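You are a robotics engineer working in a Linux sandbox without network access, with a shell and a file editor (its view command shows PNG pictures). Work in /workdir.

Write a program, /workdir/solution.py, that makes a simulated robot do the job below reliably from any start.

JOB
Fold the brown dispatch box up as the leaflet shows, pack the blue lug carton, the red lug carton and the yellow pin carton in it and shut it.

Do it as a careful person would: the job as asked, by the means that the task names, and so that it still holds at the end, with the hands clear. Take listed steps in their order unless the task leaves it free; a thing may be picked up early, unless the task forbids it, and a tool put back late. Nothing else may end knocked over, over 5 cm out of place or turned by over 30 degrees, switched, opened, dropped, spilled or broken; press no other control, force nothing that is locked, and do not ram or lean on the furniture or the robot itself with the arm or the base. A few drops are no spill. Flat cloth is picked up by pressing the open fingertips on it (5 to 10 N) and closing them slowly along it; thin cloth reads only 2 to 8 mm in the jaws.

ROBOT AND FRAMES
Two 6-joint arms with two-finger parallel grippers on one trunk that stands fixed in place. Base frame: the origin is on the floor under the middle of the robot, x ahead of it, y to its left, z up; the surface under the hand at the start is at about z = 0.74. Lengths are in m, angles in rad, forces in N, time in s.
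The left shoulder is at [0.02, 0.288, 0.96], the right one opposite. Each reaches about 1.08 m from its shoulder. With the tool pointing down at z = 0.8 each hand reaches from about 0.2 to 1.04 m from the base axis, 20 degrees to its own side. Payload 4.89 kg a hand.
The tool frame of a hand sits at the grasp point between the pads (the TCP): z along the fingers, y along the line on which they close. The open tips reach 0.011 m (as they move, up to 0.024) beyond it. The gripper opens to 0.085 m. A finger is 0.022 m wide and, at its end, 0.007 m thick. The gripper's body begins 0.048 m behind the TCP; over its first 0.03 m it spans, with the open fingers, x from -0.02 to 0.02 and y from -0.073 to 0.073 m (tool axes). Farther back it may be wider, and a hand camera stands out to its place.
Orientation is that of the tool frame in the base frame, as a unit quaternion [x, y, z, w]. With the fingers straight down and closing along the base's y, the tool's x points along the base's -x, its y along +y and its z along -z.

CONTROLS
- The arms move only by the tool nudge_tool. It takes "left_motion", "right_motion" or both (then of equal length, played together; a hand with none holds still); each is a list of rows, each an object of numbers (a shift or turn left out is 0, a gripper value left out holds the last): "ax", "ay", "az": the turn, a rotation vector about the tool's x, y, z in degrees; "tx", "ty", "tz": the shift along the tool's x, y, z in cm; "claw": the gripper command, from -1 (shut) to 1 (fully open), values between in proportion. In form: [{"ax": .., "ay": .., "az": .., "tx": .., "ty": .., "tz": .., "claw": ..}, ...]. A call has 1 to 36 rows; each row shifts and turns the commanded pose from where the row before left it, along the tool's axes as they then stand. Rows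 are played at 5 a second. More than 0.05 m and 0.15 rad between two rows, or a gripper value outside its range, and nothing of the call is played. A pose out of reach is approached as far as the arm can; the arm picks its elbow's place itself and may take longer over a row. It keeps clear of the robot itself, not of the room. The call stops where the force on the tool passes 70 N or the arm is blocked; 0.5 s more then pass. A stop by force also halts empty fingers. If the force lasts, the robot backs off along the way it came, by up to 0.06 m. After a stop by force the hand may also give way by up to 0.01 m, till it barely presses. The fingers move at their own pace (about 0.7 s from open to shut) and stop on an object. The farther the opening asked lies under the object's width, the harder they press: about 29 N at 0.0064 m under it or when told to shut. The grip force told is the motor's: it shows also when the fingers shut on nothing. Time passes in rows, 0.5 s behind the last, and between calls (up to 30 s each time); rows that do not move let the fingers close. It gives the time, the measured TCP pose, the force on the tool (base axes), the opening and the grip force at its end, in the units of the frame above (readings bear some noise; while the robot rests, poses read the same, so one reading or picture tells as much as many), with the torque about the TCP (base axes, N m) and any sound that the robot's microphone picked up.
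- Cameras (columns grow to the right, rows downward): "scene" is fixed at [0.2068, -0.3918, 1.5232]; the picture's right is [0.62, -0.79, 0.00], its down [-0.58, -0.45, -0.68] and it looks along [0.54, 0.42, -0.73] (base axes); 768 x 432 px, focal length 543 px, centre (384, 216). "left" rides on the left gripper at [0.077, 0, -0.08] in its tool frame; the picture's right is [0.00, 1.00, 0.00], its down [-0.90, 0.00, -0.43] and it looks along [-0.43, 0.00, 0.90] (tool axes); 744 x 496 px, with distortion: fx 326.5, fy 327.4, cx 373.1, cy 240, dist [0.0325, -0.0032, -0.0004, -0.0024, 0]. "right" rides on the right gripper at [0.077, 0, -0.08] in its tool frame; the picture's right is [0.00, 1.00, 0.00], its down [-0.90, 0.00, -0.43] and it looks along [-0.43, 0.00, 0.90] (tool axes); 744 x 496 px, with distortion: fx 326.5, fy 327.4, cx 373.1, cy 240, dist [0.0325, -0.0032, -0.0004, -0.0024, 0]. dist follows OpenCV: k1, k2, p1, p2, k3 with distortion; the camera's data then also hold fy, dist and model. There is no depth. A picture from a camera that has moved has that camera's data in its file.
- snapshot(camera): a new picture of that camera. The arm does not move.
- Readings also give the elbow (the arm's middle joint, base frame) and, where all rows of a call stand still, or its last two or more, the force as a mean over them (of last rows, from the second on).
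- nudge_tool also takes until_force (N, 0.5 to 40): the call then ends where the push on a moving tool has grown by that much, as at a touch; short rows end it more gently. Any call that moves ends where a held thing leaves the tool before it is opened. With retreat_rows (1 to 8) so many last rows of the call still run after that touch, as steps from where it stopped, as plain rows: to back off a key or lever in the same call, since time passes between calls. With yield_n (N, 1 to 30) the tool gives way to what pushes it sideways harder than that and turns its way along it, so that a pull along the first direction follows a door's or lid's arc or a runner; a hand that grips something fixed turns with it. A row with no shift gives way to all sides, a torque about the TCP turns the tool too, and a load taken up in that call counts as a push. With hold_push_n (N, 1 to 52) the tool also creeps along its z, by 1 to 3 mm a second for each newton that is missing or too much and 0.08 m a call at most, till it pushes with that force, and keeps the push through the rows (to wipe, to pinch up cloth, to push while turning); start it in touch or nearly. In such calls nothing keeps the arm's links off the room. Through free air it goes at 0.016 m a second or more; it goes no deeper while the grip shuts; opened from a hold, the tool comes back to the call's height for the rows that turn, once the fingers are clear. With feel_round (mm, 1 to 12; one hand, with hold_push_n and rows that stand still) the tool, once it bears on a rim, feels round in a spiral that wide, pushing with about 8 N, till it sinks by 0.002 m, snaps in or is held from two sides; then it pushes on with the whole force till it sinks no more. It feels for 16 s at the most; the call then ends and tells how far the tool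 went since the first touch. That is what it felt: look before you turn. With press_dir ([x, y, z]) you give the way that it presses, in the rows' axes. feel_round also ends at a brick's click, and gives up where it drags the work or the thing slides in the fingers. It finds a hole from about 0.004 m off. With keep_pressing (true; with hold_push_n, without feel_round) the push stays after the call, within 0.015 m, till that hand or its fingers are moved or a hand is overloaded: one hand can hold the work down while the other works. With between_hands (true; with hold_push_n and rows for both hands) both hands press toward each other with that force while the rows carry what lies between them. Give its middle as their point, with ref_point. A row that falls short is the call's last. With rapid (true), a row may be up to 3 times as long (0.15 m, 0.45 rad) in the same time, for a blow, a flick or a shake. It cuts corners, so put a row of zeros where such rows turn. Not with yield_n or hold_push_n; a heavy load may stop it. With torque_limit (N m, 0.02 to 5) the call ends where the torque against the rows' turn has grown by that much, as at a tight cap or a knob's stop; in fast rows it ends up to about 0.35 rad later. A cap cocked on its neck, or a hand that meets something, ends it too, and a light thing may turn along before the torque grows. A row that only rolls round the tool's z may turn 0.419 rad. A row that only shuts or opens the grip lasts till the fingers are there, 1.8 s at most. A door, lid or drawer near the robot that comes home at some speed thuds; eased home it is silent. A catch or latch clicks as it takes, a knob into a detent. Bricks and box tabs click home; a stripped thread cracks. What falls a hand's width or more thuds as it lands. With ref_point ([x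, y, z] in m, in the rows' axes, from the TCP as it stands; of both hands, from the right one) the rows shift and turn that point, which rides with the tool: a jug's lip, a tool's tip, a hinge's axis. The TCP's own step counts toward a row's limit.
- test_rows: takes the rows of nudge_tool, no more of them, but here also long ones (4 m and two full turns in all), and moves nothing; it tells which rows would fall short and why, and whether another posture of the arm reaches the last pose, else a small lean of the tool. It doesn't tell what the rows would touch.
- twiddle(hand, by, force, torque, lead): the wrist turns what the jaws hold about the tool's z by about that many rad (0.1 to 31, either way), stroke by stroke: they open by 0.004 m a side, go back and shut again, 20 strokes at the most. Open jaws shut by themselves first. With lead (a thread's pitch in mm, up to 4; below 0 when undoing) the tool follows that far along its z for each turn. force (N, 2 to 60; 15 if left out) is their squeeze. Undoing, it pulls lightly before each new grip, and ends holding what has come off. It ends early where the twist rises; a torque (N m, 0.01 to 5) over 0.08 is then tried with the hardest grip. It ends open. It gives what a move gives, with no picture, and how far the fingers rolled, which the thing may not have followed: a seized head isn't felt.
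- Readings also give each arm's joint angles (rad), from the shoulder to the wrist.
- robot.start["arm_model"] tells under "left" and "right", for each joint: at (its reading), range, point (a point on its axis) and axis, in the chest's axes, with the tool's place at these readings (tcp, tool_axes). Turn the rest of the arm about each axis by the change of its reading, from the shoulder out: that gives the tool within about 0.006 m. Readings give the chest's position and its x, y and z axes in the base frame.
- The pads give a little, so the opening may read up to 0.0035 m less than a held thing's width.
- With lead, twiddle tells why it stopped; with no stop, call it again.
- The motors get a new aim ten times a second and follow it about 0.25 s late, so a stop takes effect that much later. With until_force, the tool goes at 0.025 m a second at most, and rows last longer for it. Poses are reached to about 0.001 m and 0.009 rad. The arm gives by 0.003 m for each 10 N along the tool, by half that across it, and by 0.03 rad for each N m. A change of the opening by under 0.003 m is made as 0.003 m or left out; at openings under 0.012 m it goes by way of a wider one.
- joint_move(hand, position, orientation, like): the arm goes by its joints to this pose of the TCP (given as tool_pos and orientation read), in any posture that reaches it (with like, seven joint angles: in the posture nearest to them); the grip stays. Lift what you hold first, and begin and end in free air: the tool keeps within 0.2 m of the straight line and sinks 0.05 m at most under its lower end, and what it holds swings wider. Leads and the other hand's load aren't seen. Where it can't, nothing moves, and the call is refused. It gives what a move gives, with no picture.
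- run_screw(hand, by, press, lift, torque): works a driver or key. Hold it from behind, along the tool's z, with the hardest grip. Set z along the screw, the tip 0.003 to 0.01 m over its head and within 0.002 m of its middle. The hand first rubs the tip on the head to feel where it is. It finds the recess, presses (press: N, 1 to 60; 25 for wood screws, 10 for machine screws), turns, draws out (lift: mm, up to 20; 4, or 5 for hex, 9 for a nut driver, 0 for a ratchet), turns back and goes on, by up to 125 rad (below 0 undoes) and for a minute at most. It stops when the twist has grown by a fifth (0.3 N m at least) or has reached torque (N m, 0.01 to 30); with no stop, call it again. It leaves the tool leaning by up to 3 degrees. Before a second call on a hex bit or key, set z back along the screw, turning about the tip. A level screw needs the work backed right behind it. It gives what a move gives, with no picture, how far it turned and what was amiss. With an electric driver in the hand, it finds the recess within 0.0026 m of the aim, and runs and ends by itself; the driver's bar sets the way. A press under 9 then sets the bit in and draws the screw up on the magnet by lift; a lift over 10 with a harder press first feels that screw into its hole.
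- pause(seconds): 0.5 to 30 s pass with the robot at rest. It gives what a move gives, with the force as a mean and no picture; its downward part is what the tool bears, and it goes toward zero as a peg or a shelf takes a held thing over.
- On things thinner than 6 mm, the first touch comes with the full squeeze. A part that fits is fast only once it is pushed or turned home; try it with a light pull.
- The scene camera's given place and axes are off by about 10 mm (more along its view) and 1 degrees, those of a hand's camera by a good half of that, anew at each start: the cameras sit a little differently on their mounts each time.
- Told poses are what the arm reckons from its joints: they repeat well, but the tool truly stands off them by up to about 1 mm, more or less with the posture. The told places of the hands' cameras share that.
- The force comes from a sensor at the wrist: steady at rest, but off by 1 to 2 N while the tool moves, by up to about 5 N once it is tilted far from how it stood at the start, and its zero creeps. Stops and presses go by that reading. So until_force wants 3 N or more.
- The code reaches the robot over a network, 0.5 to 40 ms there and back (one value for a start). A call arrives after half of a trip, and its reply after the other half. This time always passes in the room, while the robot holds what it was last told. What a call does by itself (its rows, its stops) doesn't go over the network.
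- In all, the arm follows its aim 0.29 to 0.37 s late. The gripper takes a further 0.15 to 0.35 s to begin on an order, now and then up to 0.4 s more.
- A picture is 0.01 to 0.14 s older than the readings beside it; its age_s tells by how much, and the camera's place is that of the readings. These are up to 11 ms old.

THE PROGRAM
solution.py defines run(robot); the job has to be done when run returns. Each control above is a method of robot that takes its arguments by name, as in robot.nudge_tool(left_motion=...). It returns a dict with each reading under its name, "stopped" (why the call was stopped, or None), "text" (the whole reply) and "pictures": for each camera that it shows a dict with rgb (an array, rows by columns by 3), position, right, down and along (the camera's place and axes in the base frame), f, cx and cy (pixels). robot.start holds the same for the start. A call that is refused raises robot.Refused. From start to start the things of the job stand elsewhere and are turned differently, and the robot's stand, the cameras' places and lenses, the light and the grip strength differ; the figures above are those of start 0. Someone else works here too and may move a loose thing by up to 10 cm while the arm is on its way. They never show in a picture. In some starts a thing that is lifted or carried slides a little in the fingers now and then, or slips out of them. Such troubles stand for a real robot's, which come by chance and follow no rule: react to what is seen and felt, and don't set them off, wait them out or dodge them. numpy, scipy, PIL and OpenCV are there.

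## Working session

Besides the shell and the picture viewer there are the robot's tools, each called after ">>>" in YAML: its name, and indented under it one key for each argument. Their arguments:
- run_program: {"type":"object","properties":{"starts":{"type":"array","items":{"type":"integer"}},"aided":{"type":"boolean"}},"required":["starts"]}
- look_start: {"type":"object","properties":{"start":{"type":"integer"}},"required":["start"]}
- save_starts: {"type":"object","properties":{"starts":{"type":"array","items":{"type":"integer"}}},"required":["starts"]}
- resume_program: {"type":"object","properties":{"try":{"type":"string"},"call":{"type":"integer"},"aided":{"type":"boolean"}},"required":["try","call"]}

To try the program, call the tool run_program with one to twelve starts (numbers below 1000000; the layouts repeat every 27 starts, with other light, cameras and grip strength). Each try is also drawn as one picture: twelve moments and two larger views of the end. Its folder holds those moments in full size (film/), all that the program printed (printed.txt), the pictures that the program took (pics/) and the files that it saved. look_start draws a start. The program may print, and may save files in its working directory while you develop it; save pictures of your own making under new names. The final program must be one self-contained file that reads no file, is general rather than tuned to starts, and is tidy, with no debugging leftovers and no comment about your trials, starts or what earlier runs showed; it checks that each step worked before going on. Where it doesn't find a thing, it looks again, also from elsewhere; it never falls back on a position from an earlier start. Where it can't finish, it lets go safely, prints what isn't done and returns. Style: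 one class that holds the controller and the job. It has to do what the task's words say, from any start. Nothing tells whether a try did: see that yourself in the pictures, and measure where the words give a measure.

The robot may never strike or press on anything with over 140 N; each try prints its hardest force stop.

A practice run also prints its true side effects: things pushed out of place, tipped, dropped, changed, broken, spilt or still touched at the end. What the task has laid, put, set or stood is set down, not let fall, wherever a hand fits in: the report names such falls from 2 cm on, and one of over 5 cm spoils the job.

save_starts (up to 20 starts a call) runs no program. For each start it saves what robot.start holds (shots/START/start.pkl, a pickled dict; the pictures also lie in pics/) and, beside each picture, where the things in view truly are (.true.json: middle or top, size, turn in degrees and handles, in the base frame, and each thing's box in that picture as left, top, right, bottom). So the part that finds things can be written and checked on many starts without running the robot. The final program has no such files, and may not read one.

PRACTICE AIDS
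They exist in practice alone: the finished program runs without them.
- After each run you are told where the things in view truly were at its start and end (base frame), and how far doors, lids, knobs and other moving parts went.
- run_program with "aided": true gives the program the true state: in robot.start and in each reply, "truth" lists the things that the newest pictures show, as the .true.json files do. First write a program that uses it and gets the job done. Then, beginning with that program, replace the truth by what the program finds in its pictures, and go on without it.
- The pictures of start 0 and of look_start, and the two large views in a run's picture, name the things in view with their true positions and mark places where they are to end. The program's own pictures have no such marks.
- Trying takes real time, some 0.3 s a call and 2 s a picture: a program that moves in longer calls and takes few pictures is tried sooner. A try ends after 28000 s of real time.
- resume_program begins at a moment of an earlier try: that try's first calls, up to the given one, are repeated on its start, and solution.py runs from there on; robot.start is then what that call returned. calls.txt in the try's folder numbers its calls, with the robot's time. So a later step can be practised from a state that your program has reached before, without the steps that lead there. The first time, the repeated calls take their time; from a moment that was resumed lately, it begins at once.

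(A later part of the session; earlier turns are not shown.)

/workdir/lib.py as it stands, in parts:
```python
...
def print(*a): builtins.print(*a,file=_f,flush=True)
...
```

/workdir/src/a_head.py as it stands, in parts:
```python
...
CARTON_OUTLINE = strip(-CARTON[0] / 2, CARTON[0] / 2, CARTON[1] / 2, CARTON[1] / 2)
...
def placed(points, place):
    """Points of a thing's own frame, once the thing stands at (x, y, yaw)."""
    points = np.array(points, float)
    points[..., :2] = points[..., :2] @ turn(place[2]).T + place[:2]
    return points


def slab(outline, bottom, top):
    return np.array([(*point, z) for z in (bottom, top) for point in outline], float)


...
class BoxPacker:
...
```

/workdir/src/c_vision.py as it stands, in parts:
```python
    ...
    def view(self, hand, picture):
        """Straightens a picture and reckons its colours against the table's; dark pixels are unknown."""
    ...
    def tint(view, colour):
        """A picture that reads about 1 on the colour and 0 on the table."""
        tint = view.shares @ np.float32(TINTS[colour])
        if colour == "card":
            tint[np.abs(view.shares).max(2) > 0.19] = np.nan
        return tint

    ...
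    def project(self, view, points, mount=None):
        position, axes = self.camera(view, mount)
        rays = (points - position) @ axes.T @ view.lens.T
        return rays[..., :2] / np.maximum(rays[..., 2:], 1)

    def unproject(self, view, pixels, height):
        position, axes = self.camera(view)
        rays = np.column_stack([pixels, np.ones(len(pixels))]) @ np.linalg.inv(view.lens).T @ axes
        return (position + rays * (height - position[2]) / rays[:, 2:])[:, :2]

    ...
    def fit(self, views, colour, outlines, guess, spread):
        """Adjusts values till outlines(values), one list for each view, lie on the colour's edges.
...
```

```bash
cd /workdir && cat src/e_fold.py; cat src/z_dev.py build.py lg
```

```text
    # ---------------------------------------------------------------- folding

    def crease(self, hand, name, crease, length, spin, peak, dwell):
        """Folds a panel that lies on the table beyond its goal, since it springs back by two fifths."""
        crease, outward = np.array(crease, float), np.array(PANELS[name].outward)

        def pose(distance, z):
            return (*crease + distance * outward, z, 0, 0, spin)

        def on_edge(angle, squeeze, lower=0):
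            return pose(FINGER + (length - squeeze) * cos(angle), (length - squeeze) * sin(angle) - lower)

        def on_face(angle, gap=0):
            if angle <= 90:
                return pose(FINGER - 1 + length * cos(angle) + 1.5 * sin(angle) + gap,
                            np.clip(length * sin(angle) - 12, -0.5, length - 18) + gap / 2)
            return pose(FINGER + (length - 9) * cos(angle) + 1.5 * sin(angle) + gap,
                        1.5 + (length - 9) * sin(angle) - 1.5 * cos(angle) + gap / 2)

        if not self.descend(hand, pose(length + 17, 10), 0):
            return
        for _ in range(3 if self.angles[name] < 14 else 0):
            # Pressed against the cut edge, the finger lifts it by friction, far enough to get under it.
            self.trace(hand, on_edge(0, -5, 1.5), step=4)
            zero = self.force(hand)
            self.trace(hand, on_edge(0, 9, 1.5), step=3, rest=1)
            crease += outward * np.clip((self.fingertips(hand)[:2] - crease) @ outward - FINGER - length, -6, 6)
            self.trace(hand, on_edge(0, 9, 1.5), on_edge(10, 9), step=1)
            self.trace(hand, *(on_edge(angle, 9) for angle in (20, 30, 45)), step=3, rest=1)
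            lifted = np.hypot(*(self.force(hand) - zero)[:2]) > 6
            self.trace(hand, on_edge(45, -10, 1), on_edge(20, -10, 5))
            if lifted:
                break
        self.trace(hand, on_edge(0, -5))
        self.trace(hand, *map(on_face, [*range(10, peak, 10), peak]), step=8, rest=2)
        self.wait(dwell)
        self.trace(hand, *(on_face(angle, 4) for angle in range(130, 40, -20) if angle < peak),
                   pose(length + 5, 30), step=12)

    def fold_panel(self, hand, name, holder, least, *crease):
        """Creases a panel while the other hand holds the box down, till it stands at `least` degrees."""
        ears = [ear for ear, panel in PANELS.items() if panel.parent == name]
        for _ in range(4):
            if self.secure(OTHER[hand], holder, 34):
                self.crease(hand, name, *crease)
                self.angles[name] = least
            self.survey(name, *ears)
            if self.angles[name] >= least + 1:
                return
        raise Unfinished(f"the {name} does not stay up")

    def fold_sides(self):
        self.survey()
        for hand, g in HANDS.items():
            self.fold_panel(hand, hand + " side", (0, -40 * g, 6, 0, -15 * g, 90 * g), 80,
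                            (0, 96.5 * g), 45, -90 * g, 162, 12)

    def pinch(self, hand, pose, jaws, height=100):
        """Takes one thickness of card between the fingers."""
        if self.descend(hand, pose, jaws, height):
            if 1.5 < self.jaws(hand, 0) < 5:
                return True
            self.let_go(hand, jaws, height)
        return False

    def let_go(self, hand, jaws, height=100):
        self.jaws(hand, jaws)
        self.rise(hand, height)

    def move_to_edge(self):
        """Slides the blank by a side to where a finger gets under its front."""
        goal, grip = self.work_place(), (0, -96.5, 23.5, 0, 0, 0)
        for _ in range(4):
            if self.pinch("right", grip, 34):
                self.angles["right side"], self.box = 90, goal
                self.trace("right", grip, step=10)
                self.let_go("right", 34)
            self.survey()
            if np.all(np.abs(self.box - goal) < [6, 15, 3]):
                return
        raise Unfinished("the blank cannot be brought to the table's edge")

    def fold_ear(self, hand, name):
        """Pinches an ear, folds it far in and sets it square on the way back."""
        g, end = HANDS[hand], PANELS[name].outward[0]

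        def pose(angle, aside=0):
            return (end * (71 + 39 * cos(angle)), g * (96.2 - 39 * sin(angle) + aside), 21.5,
                    0, -g, -g * (90 - end * (90 - angle)))

        start = max(self.angles[name], -5)
        if not self.descend(hand, pose(start, 10 if start < 0 else 0), 76):
            return False
        self.trace(hand, pose(start), jaws=0, step=2, rest=5)
        folded = 1.5 < self.opening(hand) < 5
        if folded:
            folded = self.trace(hand, *map(pose, np.linspace(start, 153, 21)), rest=1)
            self.angles[name] = 0.58 * (90 + end * (-g * (self.aim[hand][5] - self.box[2]) - 90))
        if folded:
            self.wait(16)
            folded = self.trace(hand, *map(pose, np.linspace(153, 89, 10))) and self.opening(hand) > 1.5
        self.let_go(hand, 25, 90)
        return folded

    def fold_ears(self):
        for hand, g in HANDS.items():
            ears = [hand + " front ear", hand + " back ear"]
            for _ in range(4):
                if self.secure(OTHER[hand], (0, -50 * g, 8.5, 0, -30 * g, 90 * g), 17):
                    while ears and self.fold_ear(hand, ears[0]):
                        self.angles.update({ears.pop(0): 90, hand + " side": 91})
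                self.survey()
                if not ears:
                    break
            else:
                raise Unfinished(f"the {ears[0]} cannot be folded in")

    def roll_wall(self, v):
        """Lifts the overhanging front with a finger and rolls it over the ears."""
        def pose(u, z, lean=0):
            return u, v, z, -lean, 0, 90

        self.travel("right", self.at(pose(-200, 80)), self.at(pose(-195, -22, 45)), jaws=0)
        lift = [pose(-74 - 80 * cos(angle) - 7 * sin(angle), 80 * sin(angle) - 5 * cos(angle), lean)
                for angle, lean in ((30, 40), (45, 30), (60, 20), (75, 10), (88, 0))]
        over = [pose(u, z) for u, z in ((-72, 81), (-62, 79), (-52, 74), (-44, 66), (-39, 56), (-36, 46), (-37, 38))]
        self.trace("right", pose(-168, -22, 45), pose(-166, -5, 45), pose(-160, 15, 45), *lift, step=10)
        self.trace("right", *over, pose(-40, 30), step=4)
        self.wait(8)
        self.trace("right", pose(-38, 36), pose(-40, 56), pose(-52, 74), pose(-72, 84), pose(-130, 84), step=10)

    def crimp_wall(self, v):
        """Closes the jaws round the rolled wall till it lies double. Tells whether it does."""
        def pose(u, z, width, lean):
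            """The near fingertip is at (u, z); the fingers draw back a little as they open."""
            short = TIP + 33.2 - np.sqrt(57 ** 2 - (width / 2 - 6.5) ** 2)
            du, dz = turn(lean) @ (width / 2, -short)
            return u + du, v, z + dz, -lean, 0, 90

        self.travel("right", self.at(pose(-150, 60, 85, 45)), jaws=85)
        self.trace("right", pose(-125, 24, 85, 45))
        self.trace("right", pose(-96, 22, 85, 45), pose(-85, 26, 85, 50), pose(-75, 28, 85, 55), step=5)
        for z, width, lean in ((28, 72, 55), (28, 60, 53), (27, 52, 45), (25, 47, 32), (22, 43, 20),
                               (18, 36, 10), (15, 28, 4), (14, 20, 0), (14, 14, 0), (14, 8, 0)):
            for _ in range(3):      # the card sliding along the pads may be taken for a slip, which ends the move
                if self.trace("right", pose(-75, z, width, lean), jaws=width, step=3, rest=2):
                    break
        for _ in range(3):
            self.jaws("right", 26)
            self.trace("right", pose(-75.5, 7, 24, 0), step=4)
            self.trace("right", pose(-75.5, 7, 13, 0), step=3, jaws=0, rest=4)
            if 7 < self.opening("right") < 12:
                break
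        double = 7 < self.opening("right") < 12
        self.let_go("right", 30)
        return double

    def press_tabs(self, v):
        """Presses on the wall's top, which puts its tabs in their slots. Tells whether they hold it down."""
        if not self.descend("right", (-70.6, v, 56, 0, 0, 90), 0):
            return False
        self.trace("right", (-70.6, v, 39, 0, 0, 90), step=2, rest=2)
        seated = abs(self.fingertips("right")[2] - 48) < 2.5
        self.rise("right", 100)
        return seated

    def fold_front_wall(self):
        for _ in range(4):
            locked = False
            if self.secure("left", (15, 28, 7, 20, 5, -155), 26):
                if self.angles["front wall"] < 30:
                    self.roll_wall(-22)
                locked = self.crimp_wall(-22) and self.press_tabs(-22)
                self.angles.update({"front wall": 90, "wall top": 90, "inner wall": 90} if locked else
                                   {"front wall": 50, "wall top": 58, "inner wall": 10})
            self.survey("front wall", "wall top")
            if locked and self.angles["front wall"] > 80:
                return
        raise Unfinished("the front wall does not lock")

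    @staticmethod
    def rocked(pose, u, angle):
        """A pose of the box frame, turned about the line across the table at u; positive lifts the front."""
        du, z = turn(-angle) @ (pose[0] - u, pose[2])
        return u + du, pose[1], z, pose[3] + angle, *pose[4:]

    def raise_back_wall(self):
        """Tips the box forward to get a finger under the lid, and folds lid and back wall up together."""
        def under_lid(angle, v=-112):
            return 74 + 126 * cos(angle) + 9 * sin(angle), v, 1.5 + 126 * sin(angle) - 26 * cos(angle), 0, -45, 90

        for _ in range(4):
            if self.pinch("left", SIDE_GRIP, 34):
                self.angles["left side"] = 90
                self.travel("right", self.at((200, -190, 110, 0, -45, 90)))
                if self.trace("left", *(self.rocked(SIDE_GRIP, -75, -angle) for angle in (5, 10, 14)), step=10):
                    self.trace("right", (195, -150, 50, 0, -45, 90), (195, -140, 30, 0, -45, 90),
                               (195, -112, 30, 0, -45, 90), under_lid(24))
                    self.trace("left", *(self.rocked(SIDE_GRIP, -75, -angle) for angle in (10, 5, 0)),
                               raised(SIDE_GRIP, -3), step=5)
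                    self.trace("right", *map(under_lid, range(30, 97, 6)), step=10)
                    self.wait(3)
                    self.trace("right", *map(under_lid, (85, 70, 55, 40, 30)), under_lid(30, -162), step=20)
                    self.angles["back wall"] = 40
                self.let_go("left", 34)
                self.travel("right", self.at((150, -210, 150, 0, -18, 90)))
            self.survey("back wall")
            if self.angles["back wall"] > 28:
                return
        raise Unfinished("the back wall does not come up")

    def rock(self, on_lid, x):
        """Rocks the box back till its lid lies on the table, or forward onto its base, and slides it to x."""
        for _ in range(4):
            tilts = np.linspace(0, self.angles["back wall"] + 2 * on_lid, 6)
            poses = [self.rocked(SIDE_GRIP, 74, tilt) for tilt in tilts]
            if self.pinch("left", poses[-1 if self.on_lid else 0], 34, 170):
                # It is slid while it lies on its lid, since its base may overhang the table's edge.
                held = self.on_lid or self.trace("left", *poses, step=12)
                if held:
                    self.box, self.on_lid = np.array([x, self.box[1], 0]), True
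                    held = self.trace("left", poses[-1], step=12)
                if held and not on_lid:
                    self.trace("left", *poses[::-1], step=12)
                    self.on_lid = False
                self.let_go("left", 34, 170)
            self.survey("back wall")
            if self.on_lid == on_lid and abs(self.box[0] - x) < 15:
                return
        raise Unfinished("the box cannot be rocked " + ("onto its lid" if on_lid else "back onto its base"))

    def fold_wings_and_flap(self):
        self.rock(True, max(self.edge - 30, min(self.box[0], 540)))
        for hand, g in HANDS.items():
            self.fold_panel(hand, hand + " wing", (190, -40 * g, 6, 0, -18 * g, 90 * g), 82,
                            (200, 91 * g), 38, -90 * g, 155, 12)
        self.fold_panel("right", "flap", (180, 35, 7, 0, 22, -90), 35, (255.5, -35), 38, 0, 92, 0.5)
        self.rock(False, max(self.edge + 105, 600))

    # ---------------------------------------------------------------- shutting

    def swing_lid(self, v):
        """Pulls the lid forward from behind its ridge, then walks the finger over it and down the flap."""
        def ray(angle, length):
            return length * np.array([cos(angle), sin(angle)])

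        def pose(point, lean=0):
            return point[0], v, point[1], -lean, 0, 0

        wall, lid = self.angles["back wall"], self.angles["back wall"] + self.angles["lid"]
        ridge = ray(wall, 45) + ray(lid, 138)
        first, radius = np.degrees(np.arctan2(ridge[1], ridge[0])), np.hypot(*ridge)

        def behind_ridge(angle, gap=0):
            lean = max(0, 75 - angle) * 0.4
            return pose((74 + FINGER + gap + 0.3 * lean, -14.5) + ray(angle, radius) + ray(angle - 90, 1.5), lean)

        def on_lid(ajar, along):
            return pose((75.5 + FINGER, 46.5) + ray(180 - ajar, along) + ray(90 - ajar, 1.5))

        def on_flap(ajar, bend, along, hinge):
            return pose((hinge - FINGER, 46.5) + ray(180 - ajar, 136.5) + ray(180 - ajar + bend, along)
                        + ray(90 - ajar + bend, 1.5))

        hook = behind_ridge(first, 18)
        self.travel("right", self.at((hook[0] - 40, -110, 240, *hook[3:])))
        if not self.descend("right", hook, 0, 240):
            return None
        self.trace("right", *map(behind_ridge, np.linspace(first, 100, 10)), step=12)
        self.trace("right", *(on_lid(*spot) for spot in ((65, 118), (55, 115), (45, 115), (35, 120), (25, 128), (25, 138))),
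                   np.subtract(on_lid(25, 138), (2 * FINGER, 0, 0, 0, 0, 0)), step=8)
        self.trace("right", on_flap(26, 50, 10, 74), on_flap(27, 50, 25, 74), on_flap(27, 65, 25, 76),
                   on_flap(27, 80, 25, 78), *(on_flap(ajar, 102, 25, 79) for ajar in (25, 21, 17, 13)), step=4)
        return on_flap(13, 102, 25, 79)

    def press_lid(self, last, v):
        """Presses the lid down gently, its flap inside the front wall. Tells whether it went all the way."""
        self.trace("right", np.add(last, (-14, 0, 2, 0, 0, 0)), np.add(last, (-14, 0, 40, 0, 0, 0)),
                   (-45, v, 92, 0, 0, 0), step=10)
        return self.trace("right", (-45, v, 48, 0, 0, 0), step=3, guard=12)

    def shut_lid(self):
        for _ in range(4):
            self.survey("back wall", "lid")
            if self.secure("left", (-78, 86, 54, 0, 45, 0), 13):
                last = self.swing_lid(-25)
                shut = last is not None and self.press_lid(last, -25)
                self.angles.update({"back wall": 88, "lid": 91, "flap": 88})
                self.survey("back wall", "lid")
                if shut and self.angles["back wall"] + self.angles["lid"] > 172:
                    return
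                self.angles["flap"] = 50
        raise Unfinished("the lid does not stay shut")

    # ---------------------------------------------------------------- the job

    def steps(self):
        return [("finding the blank", self.find_blank),
                ("making room", self.clear_work_space),
                ("folding up the sides", self.fold_sides),
                ("bringing the blank to the table's edge", self.move_to_edge),
                ("folding in the ears", self.fold_ears),
                ("rolling and locking the front wall", self.fold_front_wall),
                ("raising the back wall", self.raise_back_wall),
                ("folding the wings and the flap", self.fold_wings_and_flap),
                *((f"packing the {colour} carton", lambda colour=colour: self.pack(colour)) for colour in SLOTS),
                ("shutting the lid", self.shut_lid)]

    def withdraw(self):
        """Sets down what a hand may still hold, and takes both hands clear."""
        for hand in HANDS:
            if self.gripping(hand):
                self.move(hand, raised(self.aim[hand], 9 - self.aim[hand][2]), step=4, guard=4)
            if self.aim[hand][2] < 175:
                self.let_go(hand, self.opening(hand) + 10, 185)

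    def run(self):
        steps = self.steps()
        for number, (_, step) in enumerate(steps):
            try:
                step()
            except (Unfinished, self.robot.Refused) as trouble:
                print(f"Stopped: {trouble}. Not done: {'; '.join(name for name, _ in steps[number:])}.")
                break
        else:
            print("The box is folded, packed and shut.")
        self.withdraw()


def run(robot):
    BoxPacker(robot).run()


# ======================= development only =======================
import builtins, pickle, base64, time, sys
np.set_printoptions(precision=1, suppress=True, linewidth=220)
_log = open('log.txt', 'w')
def L(*a): builtins.print(*a, file=_log, flush=True)
SHORT = {'': 'box', 'right front ear': 'RFE', 'left front ear': 'LFE', 'right back ear': 'RBE', 'left back ear': 'LBE', 'right side': 'RS', 'left side': 'LS', 'front wall': 'FW', 'wall top': 'WT', 'inner wall': 'IW', 'back wall': 'BW', 'lid': 'LID', 'lid flap': 'FLAP', 'flap': 'FLAP', 'right lid wing': 'RW', 'left lid wing': 'LW', 'right wing': 'RW', 'left wing': 'LW', 'inside': 'in'}
class Proxy:
    def __init__(s, robot, n):
        s._r, s.n, s.start, s.Refused, s.T, s.t, s.age = robot, n, robot.start, robot.Refused, {}, robot.start.get('t'), {}
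        s.upd(robot.start)
    def upd(s, r):
        s.t = r.get('t', s.t)
        for t in r.get('truth') or []:
            n = t['name']; n = SHORT.get(n[19:], n) if n.startswith('brown disp') else n.split()[0]
            s.T[n] = t; s.age[n] = s.n
    def __getattr__(s, k):
        def f(**kw):
            r = getattr(s._r, k)(**kw); s.n += 1; s.upd(r)
            extra = [l for l in r['text'].split('\n') if l and not l.startswith(('t:', 'left_', 'right_', 'chest', 'stops so far', 'left joints allow', 'right joints allow'))]
            if extra and k != 'snapshot': L('    >>', s.n, [e[:120] if 'changed by as much' not in e else 'touch' for e in extra])
            return r
        return f
class Dev(BoxPacker):
    def ang(s):
        p = s.robot
        return ' '.join(f"{n}={t['now']:.0f}" for n, t in sorted(p.T.items()) if 'now' in t and abs(t['now']) > 0.6 and p.age[n] >= p.n - 1)
    def err(s):
        t = s.robot.T.get('box')
        if not t or s.robot.age['box'] < s.robot.n - 12: return ''
        if s.on_lid and 'LID' in s.robot.T:
            return 'errlid %s' % (placed((119, 0), s.box) - np.array(s.robot.T['LID']['pivot'][:2]) * 1000)
        return 'err %s' % (s.box - [t['centre'][0] * 1000, t['centre'][1] * 1000, t['yaw'] + 90])
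    def move(s, hand, *poses, **kw):
        ok = BoxPacker.move(s, hand, *poses, **kw)
        f = sys._getframe(1)
        while f.f_code.co_name in ('trace', 'travel', 'jaws', 'rise', 'descend', 'let_go', 'look_from'): f = f.f_back
        L('  m', s.robot.n, hand[0], f.f_code.co_name, 'ok' if ok else 'STOP', 'p', s.fingertips(hand), 'e', (s.measured(hand) - s.aim[hand]), 'F', s.force(hand), 'oF', s.force(OTHER[hand])[2], 'w %.1f %.0f' % (s.opening(hand), s.reading[hand + '_grip_force']), s.ang())
        return ok
    def fit_box(s, views, place, panels):
        r = BoxPacker.fit_box(s, views, place, panels); s.sup = r[0]; s.sups = getattr(s, 'sups', []) + [round(float(r[0]), 2)]; return r
    def locate_box(s, views, *panels):
        s.sups = []; ok = BoxPacker.locate_box(s, views, *panels)
        L(' box', s.robot.n, len(views), ok, s.sups, s.box, 'LIDDOWN' * s.on_lid, s.err(), {SHORT[p]: round(float(s.angles[p])) for p in panels}, '|', s.ang()); return ok
    def calibrate(s, views):
        r = BoxPacker.calibrate(s, views); L(' cal', s.robot.n, '%.2f' % r, s.box, s.err(), s.mount, s.table); return r
    def locate_edge(s, views):
        r = BoxPacker.locate_edge(s, views); L(' edge', r, s.edge); return r
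    def locate_carton(s, views, colour):
        ok = BoxPacker.locate_carton(s, views, colour); t = s.robot.T.get(colour); e = ''
        if ok and t:
            e = s.cartons[colour] - [t['centre'][0] * 1000, t['centre'][1] * 1000, t['yaw'] + 90]; e[2] = (e[2] + 90) % 180 - 90
        c = s.cartons.get(colour)
        L(' carton', s.robot.n, colour, ok, c, 'uv', '' if c is None else (c[:2] - s.box[:2]) @ turn(s.box[2]), 'err', e, t and (t['centre'][2], t['tilt'])); return ok
    def slide_in_hand(s, hand, colour):
        r = BoxPacker.slide_in_hand(s, hand, colour); t = s.robot.T.get(colour); p = s.measured(hand)
        L(' inhand', s.robot.n, colour, r, t and ('true', (np.array(t['centre'][:2]) * 1000 - p[:2]) @ turn(p[5]) - [12, 0], round(p[2] - (t['centre'][2] * 1000 - 740), 1), t['tilt'])); return r
    def steps(s):
        def wrap(k, name, f):
            def g():
                st = {a: b for a, b in s.__dict__.items() if a not in ('robot', 'reading')}
                pickle.dump((k, s.robot.n, st), open('state%d.pkl' % k, 'wb'))
                L('STEP', k, name, 'call', s.robot.n, 't', s.robot.t)
                try: f()
                except Unfinished as e: L('UNFINISHED', e); raise
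            return name, g
        return [wrap(k, *x) for k, x in enumerate(BoxPacker.steps(s))][FIRST:LAST + 1]
def run(robot):
    global FIRST
    n = 0; FIRST = 0
    if STATE: FIRST, n, st = pickle.loads(base64.b64decode(STATE))
    d = Dev(Proxy(robot, n))
    if STATE: d.__dict__.update(st)
    if 'experiment' in globals(): return experiment(d)
    if LAST < 11: globals()['print'] = lambda *a: builtins.print('(development run, first steps only)', *[x for x in a if 'shut.' not in x])
    d.run()
    if d.robot.T:
        for h in HANDS: d.look(h)
    L('END', d.robot.n, 't', d.robot.t, d.ang())
"""build.py final | build.py LAST [state.pkl] [experiment.py]"""
import sys,base64
src=''.join(open('/workdir/src/'+f).read() for f in ('a_head.py','b_motion.py','c_vision.py','d_find.py','e_fold.py'))
if sys.argv[1]!='final':
    st=[a for a in sys.argv[2:] if a.endswith('.pkl')]; ex=[a for a in sys.argv[2:] if a.endswith('.py')]
    src+=open('/workdir/src/z_dev.py').read()+'LAST=%s\nSTATE=%r\n'%(sys.argv[1],base64.b64encode(open(st[0],'rb').read()) if st else None)
    if ex: src+=open(ex[0]).read()
    if st:
        import pickle; print('resume at step,call',pickle.load(open(st[0],'rb'))[:2])
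compile(src,'s','exec'); open('/workdir/solution.py','w').write(src); print(len(src.split('\n')),'lines')
#!/bin/bash
# lg RUNPREFIX [grep regex]
for d in /workdir/runs/$1*; do echo "== $(basename $d)"; grep -E "${2:-.}" $d/log.txt | cut -c1-${W:-210}; done
```

```bash
cd /workdir && ls runs/036_start10/pics | tail -30 | tr '\n' ' '; echo; ls runs/036_start3/pics | grep png | tail -30 | tr '\n' ' '; W=200 ./lg 036_start10 '^( box| carton| inhand|STEP|UNF|END)|>>' | tail -42
```

```text
426_right.json 426_right.png 431_right.json 431_right.png 437_right.json 437_right.png 439_left.json 439_left.png 440_right.json 440_right.png 442_right.json 442_right.png 444_left.json 444_left.png 446_right.json 446_right.png 448_left.json 448_left.png 450_right.json 450_right.png 452_left.json 452_left.png 454_right.json 454_right.png 456_left.json 456_left.png 457_left.json 457_left.png 458_right.json 458_right.png 
397_right.png 398_left.png 399_right.png 401_right.png 407_right.png 412_right.png 414_left.png 415_right.png 417_right.png 425_right.png 427_left.png 428_right.png 430_right.png 436_right.png 441_right.png 443_left.png 444_right.png 446_left.png 451_left.png 456_left.png 458_left.png 459_right.png 461_left.png 463_right.png 465_left.png 467_right.png 470_left.png 472_right.png 474_left.png 476_right.png  box 172 2 True [0.97] [735.7  11.3  -0.2]  err [-0.3  0.3 -0.2] {} | LBE=89 LFE=90 LS=91 RBE=-34 RFE=-34 RS=90
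 box 177 1 True [0.97] [736.1  11.5  -0.3]  err [ 0.1  0.5 -0.3] {} | LBE=89 LFE=90 LS=91 RBE=-34 RFE=-34 RS=90
 box 199 2 True [0.96] [736.1  10.8  -0.2]  err [ 0.1  0.8 -0.2] {} | LBE=89 LFE=90 LS=91 RBE=89 RFE=90 RS=91
STEP 5 rolling and locking the front wall call 199 t 451.4
 box 205 1 True [0.96] [736.3  11.   -0.3]  err [ 0.3  1.  -0.3] {} | LBE=89 LFE=90 LS=91 RBE=89 RFE=90 RS=91
    >> 231 ['heard: click, click']
 box 238 2 True [0.96] [737.6  10.8  -0.1]  err [-0.4  0.8 -0.1] {'FW': 90, 'WT': 76} | FW=89 IW=95 LBE=89 LFE=90 LS=91 RBE=89 RFE=90 RS=91 WT=84
STEP 6 raising the back wall call 238 t 541.8
 box 256 2 True [0.96] [737.4  11.7  -0.2]  err [-0.6  0.7 -0.2] {'BW': 41} | IW=95 LBE=90 LFE=90 LS=91 RBE=90 RFE=90 RS=91 RW=2 WT=84
STEP 7 folding the wings and the flap call 256 t 585.5
 box 267 2 True [0.94] [568.5  12.1   0.3] LIDDOWN errlid [-0.5 -0.3] {'BW': 41} | BW=41 FW=89 IW=95 LBE=90 LFE=90 LS=91 RBE=90 RFE=90 RS=91 WT=84
 box 274 1 True [1.0] [568.9  11.    0.5] LIDDOWN errlid [-0.1 -1. ] {} | BW=41 FW=89 IW=95 LBE=90 LFE=90 LS=91 RBE=90 RW=1 WT=84
 box 291 2 True [0.94] [568.9  11.9   0.3] LIDDOWN errlid [-0.1  0.6] {'LW': 95} | BW=41 FW=89 IW=95 LBE=90 LFE=90 LS=91 LW=93 RBE=90 RFE=90 RS=91 WT=84
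 box 298 1 True [0.97] [569.   12.9   0.1] LIDDOWN errlid [0.  1.1] {} | BW=41 FW=89 IW=95 LBE=90 LW=93 RBE=90 RFE=90 RS=91 WT=84
 box 315 2 True [0.92] [568.7  12.4   0.2] LIDDOWN errlid [-0.3  0.9] {'RW': 96} | BW=41 FW=89 IW=95 LBE=90 LFE=90 LS=91 LW=93 RBE=90 RFE=90 RS=91 WT=84
 box 322 1 True [0.97] [569.1  12.8   0.1] LIDDOWN errlid [0.1 1. ] {} | BW=41 FW=89 LBE=90 LW=93 RBE=90 RFE=90 RS=91 RW=92 WT=84
 box 339 2 True [0.98] [565.8  15.3  -0.8] LIDDOWN errlid [-1.2 -0.3] {'FLAP': 46} | BW=40 FW=89 IW=95 LBE=90 LFE=90 LS=91 RBE=90 RFE=90 RS=91 RW=92 WT=84
 box 350 2 True [0.94] [699.7  17.    0.2]  err [-1.3  0.   0.2] {'BW': 38} | IW=95 LBE=90 LFE=90 LS=91 LW=93 RBE=90 RFE=90 RS=91 RW=92 WT=84
STEP 8 packing the blue carton call 350 t 803.5
 box 352 2 True [0.95] [699.8  17.    0.2]  err [-1.2  0.   0.2] {'BW': 38} | IW=95 LBE=90 LFE=90 LS=91 LW=93 RBE=90 RFE=90 RS=91 RW=92 WT=84
 carton 354 blue True [ 772.1 -243.9  170.3] uv [  71.3 -261.2] err [0.1 0.1 0.3] (0.752, 0)
 carton 361 blue True [ 772.3 -243.9  170.2] uv [  71.5 -261.2] err [0.3 0.1 0.2] (0.752, 0)
 inhand 366 blue (array([ 1.5,  2.3, -1. ,  0.4]), np.float64(1.0)) ('true', array([0.5, 0.2]), np.float64(-0.7), 1)
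    >> 367 ['touch']
 carton 371 blue True [736.7  17.1  89.7] uv [36.9 -0.1] err [-0.3  0.1 -0.3] (0.755, 0)
STEP 9 packing the red carton call 371 t 838.1
 box 374 2 True [0.94] [699.6  17.3   0.2]  err [-1.4  0.3  0.2] {'BW': 38} | IW=95 LBE=90 LFE=90 LS=91 LW=93 RBE=90 RFE=90 RS=91 RW=92 WT=84
 carton 376 red True [ 813.6 -332.1   76.2] uv [ 112.8 -349.8] err [-0.4 -0.1  0.2] (0.752, 0)
 inhand 381 red (array([ 1. ,  2.2, -1. ,  0.4]), np.float64(1.0)) ('true', array([-0.2, -0.2]), np.float64(-0.5), 0)
    >> 382 ['touch']
 carton 386 red False None uv  err  (0.755, 0)
 box 389 2 True [0.94] [699.8  17.1   0.2]  err [-1.2  0.1  0.2] {'BW': 38} | IW=95 LBE=90 LFE=90 LS=91 LW=93 RBE=90 RFE=90 RS=91 RW=92 WT=84
 carton 391 red False None uv  err  (0.755, 0)
 carton 393 red False None uv  err  (0.755, 0)
 carton 395 red False None uv  err  (0.755, 0)
 carton 397 red False None uv  err  (0.755, 0)
 carton 399 red False None uv  err  (0.755, 0)
 carton 401 red False None uv  err  (0.755, 0)
 carton 403 red False None uv  err  (0.755, 0)
 carton 405 red False None uv  err  (0.755, 0)
UNFINISHED the red carton is nowhere to be seen
END 407 t 884.7 BW=38 FLAP=48 LBE=90 LS=91 LW=93 RBE=90 RFE=90 RS=91 RW=92
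```

View /workdir/runs/036_start10/pics/437_right.png

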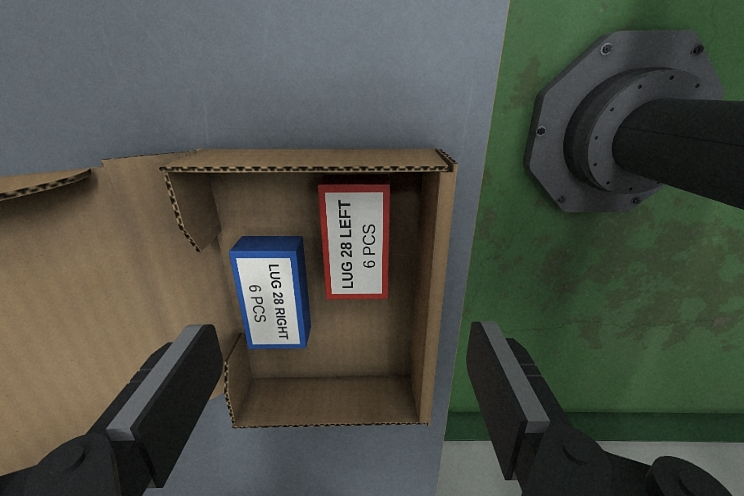

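```bash
cd /workdir && cat t_vis.py | head -60; cat runs/036_start10/pics/437_right.json | head -c 900
```

```text
import pickle,json,sys,time,numpy as np,cv2
np.set_printoptions(precision=1,suppress=True,linewidth=200)
ns={}; exec(''.join(open('src/'+f).read() for f in ('a_head.py','b_motion.py','c_vision.py')),ns); globals().update(ns)
class R: pass
for k in (map(int,sys.argv[1:]) if sys.argv[1:] else range(27)):
    r=R(); r.start=pickle.load(open(f'shots/{k}/start.pkl','rb'))
    T={}
    for cam in ('scene','left','right'):
        d=json.load(open(f'shots/{k}/pics/000_{cam}.true.json'))
        for t in d.get('things',d): T[t['name']]=t
    b=BoxPacker(r); t0=time.time()
    V=[b.view(h,r.start['pictures'][h]) for h in HANDS]
    b.box=b.search_box(V,np.arange(-60,61,4)); t1=time.time(); c=b.box.copy()
    s=b.fit_box(V,b.box,()); b.box=s[1]; t2=time.time()
    tb=T['brown dispatch box']; tr=np.array([tb['centre'][0]*1000,tb['centre'][1]*1000,tb['yaw']+90])
    ok=b.locate_edge(V); t3=time.time()
    out=''
    for col,n in (('blue','blue lug carton'),('red','red lug carton'),('yellow','yellow pin carton')):
        if b.locate_carton(V,col):
            e=b.cartons[col]-[T[n]['centre'][0]*1000,T[n]['centre'][1]*1000,T[n]['yaw']+90]; e[2]=(e[2]+90)%180-90; out+=f' {col[0]}{e}'
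        else: out+=f' {col[0]}-'
    print(k,c-tr,b.box-tr,'%.2f'%s[0],'edge',b.edge and round(b.edge),out,'t %.1f %.1f %.1f %.1f'%(t1-t0,t2-t1,t3-t2,time.time()-t3))
{"position": [0.6786, -0.1147, 0.955], "right": [-1.0, -0.0043, 0.0008], "down": [-0.0035, 0.9018, 0.4321], "along": [-0.0026, 0.4321, -0.9018], "f": 326.5, "cx": 373.1, "cy": 240.0, "fy": 327.4, "dist": [0.0325, -0.0032, -0.0004, -0.0024, 0], "model": "radial", "age_s": 0.113}
```

```bash
cd /workdir && cat > off.py <<'EOF'
"""offline helper: load code + state + pictures"""
import pickle,json,sys,time,glob,numpy as np,cv2
from PIL import Image
np.set_printoptions(precision=2,suppress=True,linewidth=200)
ns={}; exec(''.join(open('/workdir/src/'+f).read() for f in ('a_head.py','b_motion.py','c_vision.py','d_find.py','e_fold.py')),ns); globals().update(ns)
def load(run,k):
    b=BoxPacker.__new__(BoxPacker); b.__dict__.update(pickle.load(open(f'/workdir/runs/{run}/state{k}.pkl','rb'))[2]); return b
def pic(b,run,name):
    p=json.load(open(f'/workdir/runs/{run}/pics/{name}.json')); p['rgb']=np.array(Image.open(f'/workdir/runs/{run}/pics/{name}.png').convert('RGB'))
    return b.view(name.split('_')[1],p)
def grey(t,lo=-0.2,hi=1.5):
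    g=np.uint8(np.clip((np.nan_to_num(t)-lo)/(hi-lo),0,1)*255); g=np.dstack([g]*3); g[~np.isfinite(t)]=(120,0,0); return g
EOF
cat > t1.py <<'EOF'
from off import *
ims=[]
for run,k,n,col in (('036_start10',9,'437_right','red'),('036_start3',10,'456_left','yellow')):
    b=load(run,k); v=pic(b,run,n)
    t=b.tint(v,col); ims.append(np.hstack([cv2.imread(f'runs/{run}/pics/{n}.png'),grey(t)])[100:450])
    print(run,b.grey)
    if col=='red':
        for p in ((186,350),(240,322),(240,386),(295,350),(330,350),(178,350),(240,400),(240,350)): print(p,v.shares[p],v.brightness[p],t[p])
cv2.imwrite('v/a.png',np.vstack(ims))
EOF
python3 t1.py
```

```text
036_start10 {'left': array([ 95.78, 101.87, 102.8 ], dtype=float32), 'right': array([108.82, 119.11, 123.09], dtype=float32)}
(186, 350) [ 0.26 -0.11 -0.15] 0.46187866 0.99743795
(240, 322) [ 0.27 -0.11 -0.16] 0.43633136 1.0075704
(240, 386) [ 0.28 -0.13 -0.15] 0.5804844 1.1085429
(295, 350) [ 0.28 -0.12 -0.16] 0.6050922 1.0858059
(330, 350) [ 0.09 -0.   -0.09] 0.7543965 0.1376008
(178, 350) [nan nan nan] 0.040046208 nan
(240, 400) [nan nan nan] 0.24282789 nan
(240, 350) [ 0.03 -0.   -0.02] 1.405024 0.05316423
036_start3 {'left': array([ 91.89,  98.59, 101.97], dtype=float32), 'right': array([116.84, 124.47, 132.68], dtype=float32)}
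```

View /workdir/v/a.png

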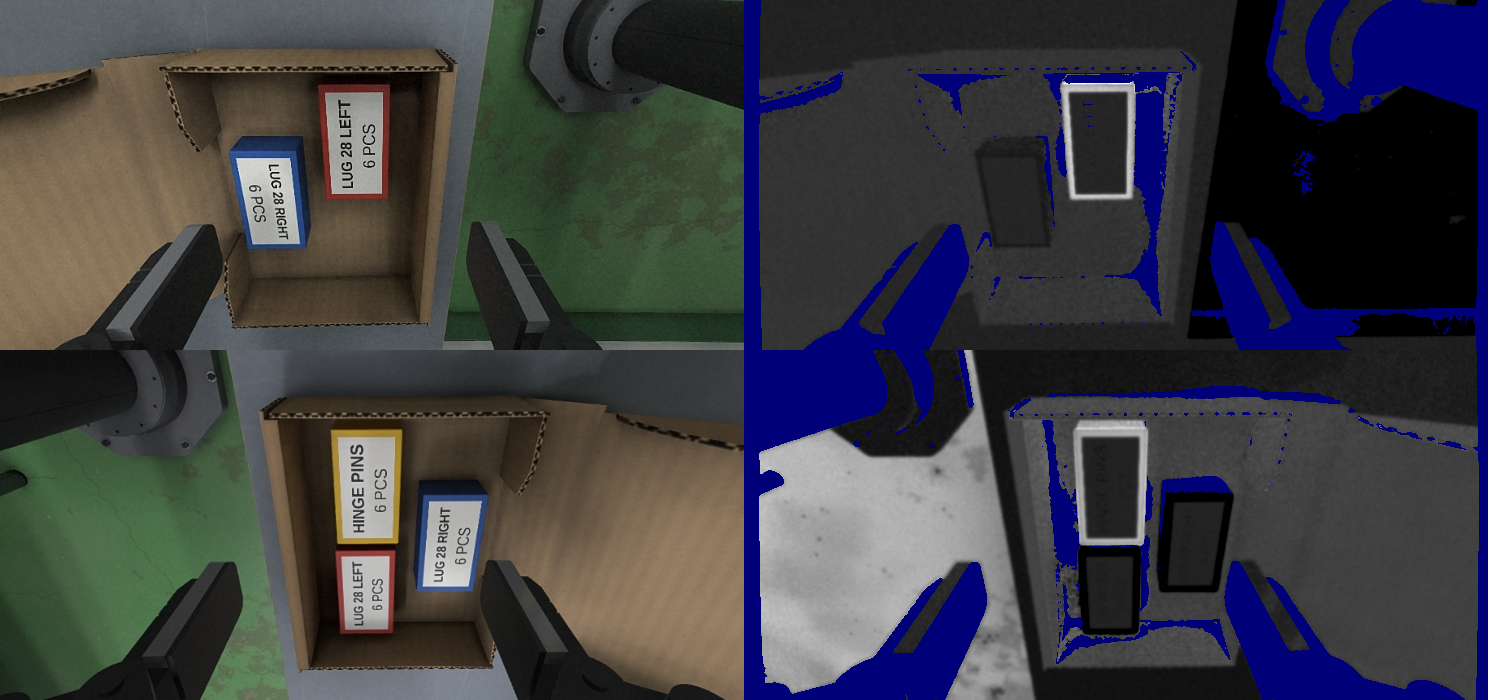

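```bash
cd /workdir && cat > t1.py <<'EOF'
from off import *
for run,k,n,col in (('036_start10',9,'437_right','red'),('036_start3',10,'456_left','yellow')):
    b=load(run,k); view=pic(b,run,n); colour=col
    mask = np.uint8((b.tint(view, colour) > 0.5) & (view.shares.argmax(2) != 1))
    mask = cv2.morphologyEx(mask, cv2.MORPH_CLOSE, np.ones((5, 5), np.uint8))
    cs,hi=cv2.findContours(mask, cv2.RETR_CCOMP, cv2.CHAIN_APPROX_SIMPLE)
    for contour,h in zip(cs,hi[0]):
        if cv2.contourArea(contour)<200: continue
        ground = b.unproject(view, cv2.convexHull(contour)[:, 0], 12 if h[3]<0 else 27)
        middle, size, yaw = cv2.minAreaRect(np.float32(ground)); print(col,'hole' if h[3]>=0 else 'outer',middle,size,yaw)
        solid = slab(CARTON_OUTLINE, 3,27)
        if h[3]<0:
          for start in (yaw,yaw+90): print(b.fit([view], colour, lambda p: [[b.project(view, placed(solid, p))]],[*middle, start], [20, 20, 20]))
EOF
python3 t1.py
```

```text
red outer (678.8258056640625, -20.903392791748047) (91.13416290283203, 47.46506881713867) 89.84574127197266
(array([678.28, -26.33,  90.48]), 0)
(array([678.72,  -7.36, 180.44]), np.float64(0.2711864406779661))
red hole (678.2945556640625, -25.8604736328125) (71.45476531982422, 35.22975158691406) 89.93682861328125
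yellow outer (626.5054931640625, 2.5790061950683594) (93.1615982055664, 48.395851135253906) 89.80451965332031
(array([625.81,   7.14,  89.81]), np.float64(0.6785714285714286))
(array([619.6 , -12.64, 179.89]), np.float64(0.11764705882352941))
yellow hole (626.7650756835938, 7.783107757568359) (35.63323974609375, 71.23856353759766) 0.0641997903585434
```

```bash
cd /workdir && ls runs | tail -20; ls runs/036_start3; grep -l "left the tool" runs/03[3-6]*/log.txt; W=220 ./lg 036_start3 '^( box| carton| inhand|STEP|UNF|END)|>>' | tail -42 | head -32; cat runs/036_start3/printed.txt | tail -5
```

```text
023_start3
024_start3
025_start3
026_start3
027_start3
028_start3
029_start3
030_start3
031_start3
032_start3
033_start0
033_start1
033_start5
034_start10
034_start20
034_start3
035_start10
036_start10
036_start20
036_start3
calls.txt
film
film.png
log.txt
pics
printed.txt
solution.py
state0.pkl
state1.pkl
state10.pkl
state2.pkl
state3.pkl
state4.pkl
state5.pkl
state6.pkl
state7.pkl
state8.pkl
state9.pkl
runs/036_start3/log.txt
 box 236 2 True [0.97] [684.2 -40.1   0.5]  err [-0.8 -0.1 -0.5] {'FW': 89, 'WT': 79} | FW=89 IW=92 LBE=90 LFE=90 LS=92 RBE=90 RFE=90 RS=92 WT=87
STEP 6 raising the back wall call 236 t 526.8
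 box 254 2 True [0.93] [683.3 -39.6   0.2]  err [-0.7  0.4  0.2] {'BW': 42} | IW=92 LBE=90 LFE=90 LS=91 RBE=90 RFE=90 RS=92 RW=2 WT=87
STEP 7 folding the wings and the flap call 254 t 570.1
 box 265 2 True [0.94] [541.9 -38.9   0.6] LIDDOWN errlid [-1.1  0.3] {'BW': 41} | BW=41 FW=89 IW=92 LBE=90 LFE=90 LS=91 RBE=90 RFE=90 RS=92 WT=87
 box 272 1 True [1.0] [541.7 -40.3   0.9] LIDDOWN errlid [-1.3 -0.5] {} | BW=41 FW=89 IW=92 LBE=90 LFE=90 LS=91 RBE=90 RW=1 WT=87
 box 289 2 True [0.94] [542.2 -38.5   0.3] LIDDOWN errlid [-0.8  0.2] {'LW': 94} | BW=41 FW=89 IW=92 LBE=90 LFE=90 LS=91 LW=92 RBE=90 RFE=90 RS=92 WT=87
 box 296 1 True [1.0] [542.8 -38.4   0.2] LIDDOWN errlid [-0.2  0.1] {} | BW=41 FW=89 IW=92 LBE=90 LW=92 RBE=90 RFE=90 RS=92 WT=87
 box 313 2 True [0.94] [542.2 -38.8   0.3] LIDDOWN errlid [-0.8 -0.1] {'RW': 97} | BW=41 FW=89 IW=92 LBE=90 LFE=90 LS=91 RBE=90 RFE=90 RS=92 RW=93 WT=87
 box 320 1 True [1.0] [542.5 -38.    0.2] LIDDOWN errlid [-0.5  0.3] {} | BW=41 FW=89 LBE=90 LW=92 RBE=90 RFE=90 RS=92 RW=93 WT=87
 box 337 2 True [0.93] [538.9 -35.1  -0.9] LIDDOWN errlid [-1.1  0. ] {'FLAP': 46} | BW=40 FW=89 IW=92 LBE=90 LFE=90 LS=91 RBE=90 RFE=90 RS=92 RW=93 WT=87
 box 348 2 True [0.93] [648.9 -35.1  -0.1]  err [-2.1 -0.1 -0.1] {'BW': 38} | IW=92 LBE=90 LFE=90 LS=91 LW=92 RBE=90 RFE=90 RS=92 RW=93 WT=87
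STEP 8 packing the blue carton call 348 t 784.9
 box 350 2 True [0.93] [649.  -35.1  -0.1]  err [-2.  -0.1 -0.1] {'BW': 38} | IW=92 LBE=90 LFE=90 LS=91 LW=92 RBE=90 RFE=90 RS=92 RW=93 WT=87
 carton 352 blue True [ 659.9 -308.7  126.5] uv [  11.4 -273.5] err [-1.1 -1.7  0.5] (0.752, 0)
 inhand 357 blue (array([ 0.7,  3.4, -1.1,  1.4]), np.float64(1.0)) ('true', array([-0.6,  0.1]), np.float64(0.6), 0)
    >> 358 ['touch']
 carton 362 blue True [684.2 -35.2  90. ] uv [35.2  0.1] err [-0.8 -1.2 -0. ] (0.755, 0)
STEP 9 packing the red carton call 362 t 806.6
 box 365 2 True [0.93] [649.1 -35.1  -0.1]  err [-1.9 -0.1 -0.1] {'BW': 38} | IW=92 LBE=90 LFE=90 LS=91 LW=92 RBE=90 RFE=90 RS=92 RW=93 WT=87
 carton 367 red True [ 760.1 -336.7  142.1] uv [ 111.5 -301.5] err [-1.9 -1.7  0.1] (0.752, 0)
    >> 371 ['stopped in row 13 (right hand): the held thing left the tool; the commanded pose is now the measured one']
 carton 375 red True [ 679.8 -243.2   97.8] uv [  31.  -208.1] err [-1.2 -0.2 -0.2] (0.752, 0)
 box 378 2 True [0.93] [649.  -35.2  -0.1]  err [-2.  -0.2 -0.1] {'BW': 38} | IW=92 LBE=90 LFE=90 LS=91 LW=92 RBE=90 RFE=90 RS=92 RW=93 WT=87
 carton 380 red True [ 679.9 -243.4   97.9] uv [  31.3 -208.2] err [-1.1 -0.4 -0.1] (0.752, 0)
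 inhand 385 red (array([ 0.3,  2.6, -0.7,  1.8]), np.float64(1.0)) ('true', array([-0., -0.]), np.float64(1.0), 0)
    >> 386 ['touch']
 carton 390 red True [625.7 -78.4  90.3] uv [-23.2 -43.2] err [-1.3 -1.4  0.3] (0.755, 0)
STEP 10 packing the yellow carton call 390 t 846.1
 box 393 2 True [0.93] [649.2 -35.1  -0.1]  err [-1.8 -0.1 -0.1] {'BW': 38} | IW=92 LBE=90 LFE=90 LS=91 LW=92 RBE=90 RFE=90 RS=92 RW=93 WT=87
 carton 395 yellow True [778.5 175.4  87.1] uv [129.  210.7] err [-1.5 -0.6  0.1] (0.752, 0)
 inhand 400 yellow (array([ 0.2,  0.3,  1.1, -1.1]), np.float64(0.9537037037037037)) ('true', array([-0.5,  0.3]), np.float64(0.2), 0)
       ~~~~~~~~~~~~~~~~~~^^^^^^^^^^^^^^^^^^^^^^^^^^^^^^^^^^^^^^^
  File "solution.py", line 1085, in locate_carton
    L(' carton', s.robot.n, colour, ok, c, 'uv', '' if c is None else (c[:2] - s.box[:2]) @ turn(s.box[2]), 'err', e, t and (t['centre'][2], t['tilt'])); return ok
                                                                                                                                             ~^^^^^^^^
KeyError: 'tilt'
```

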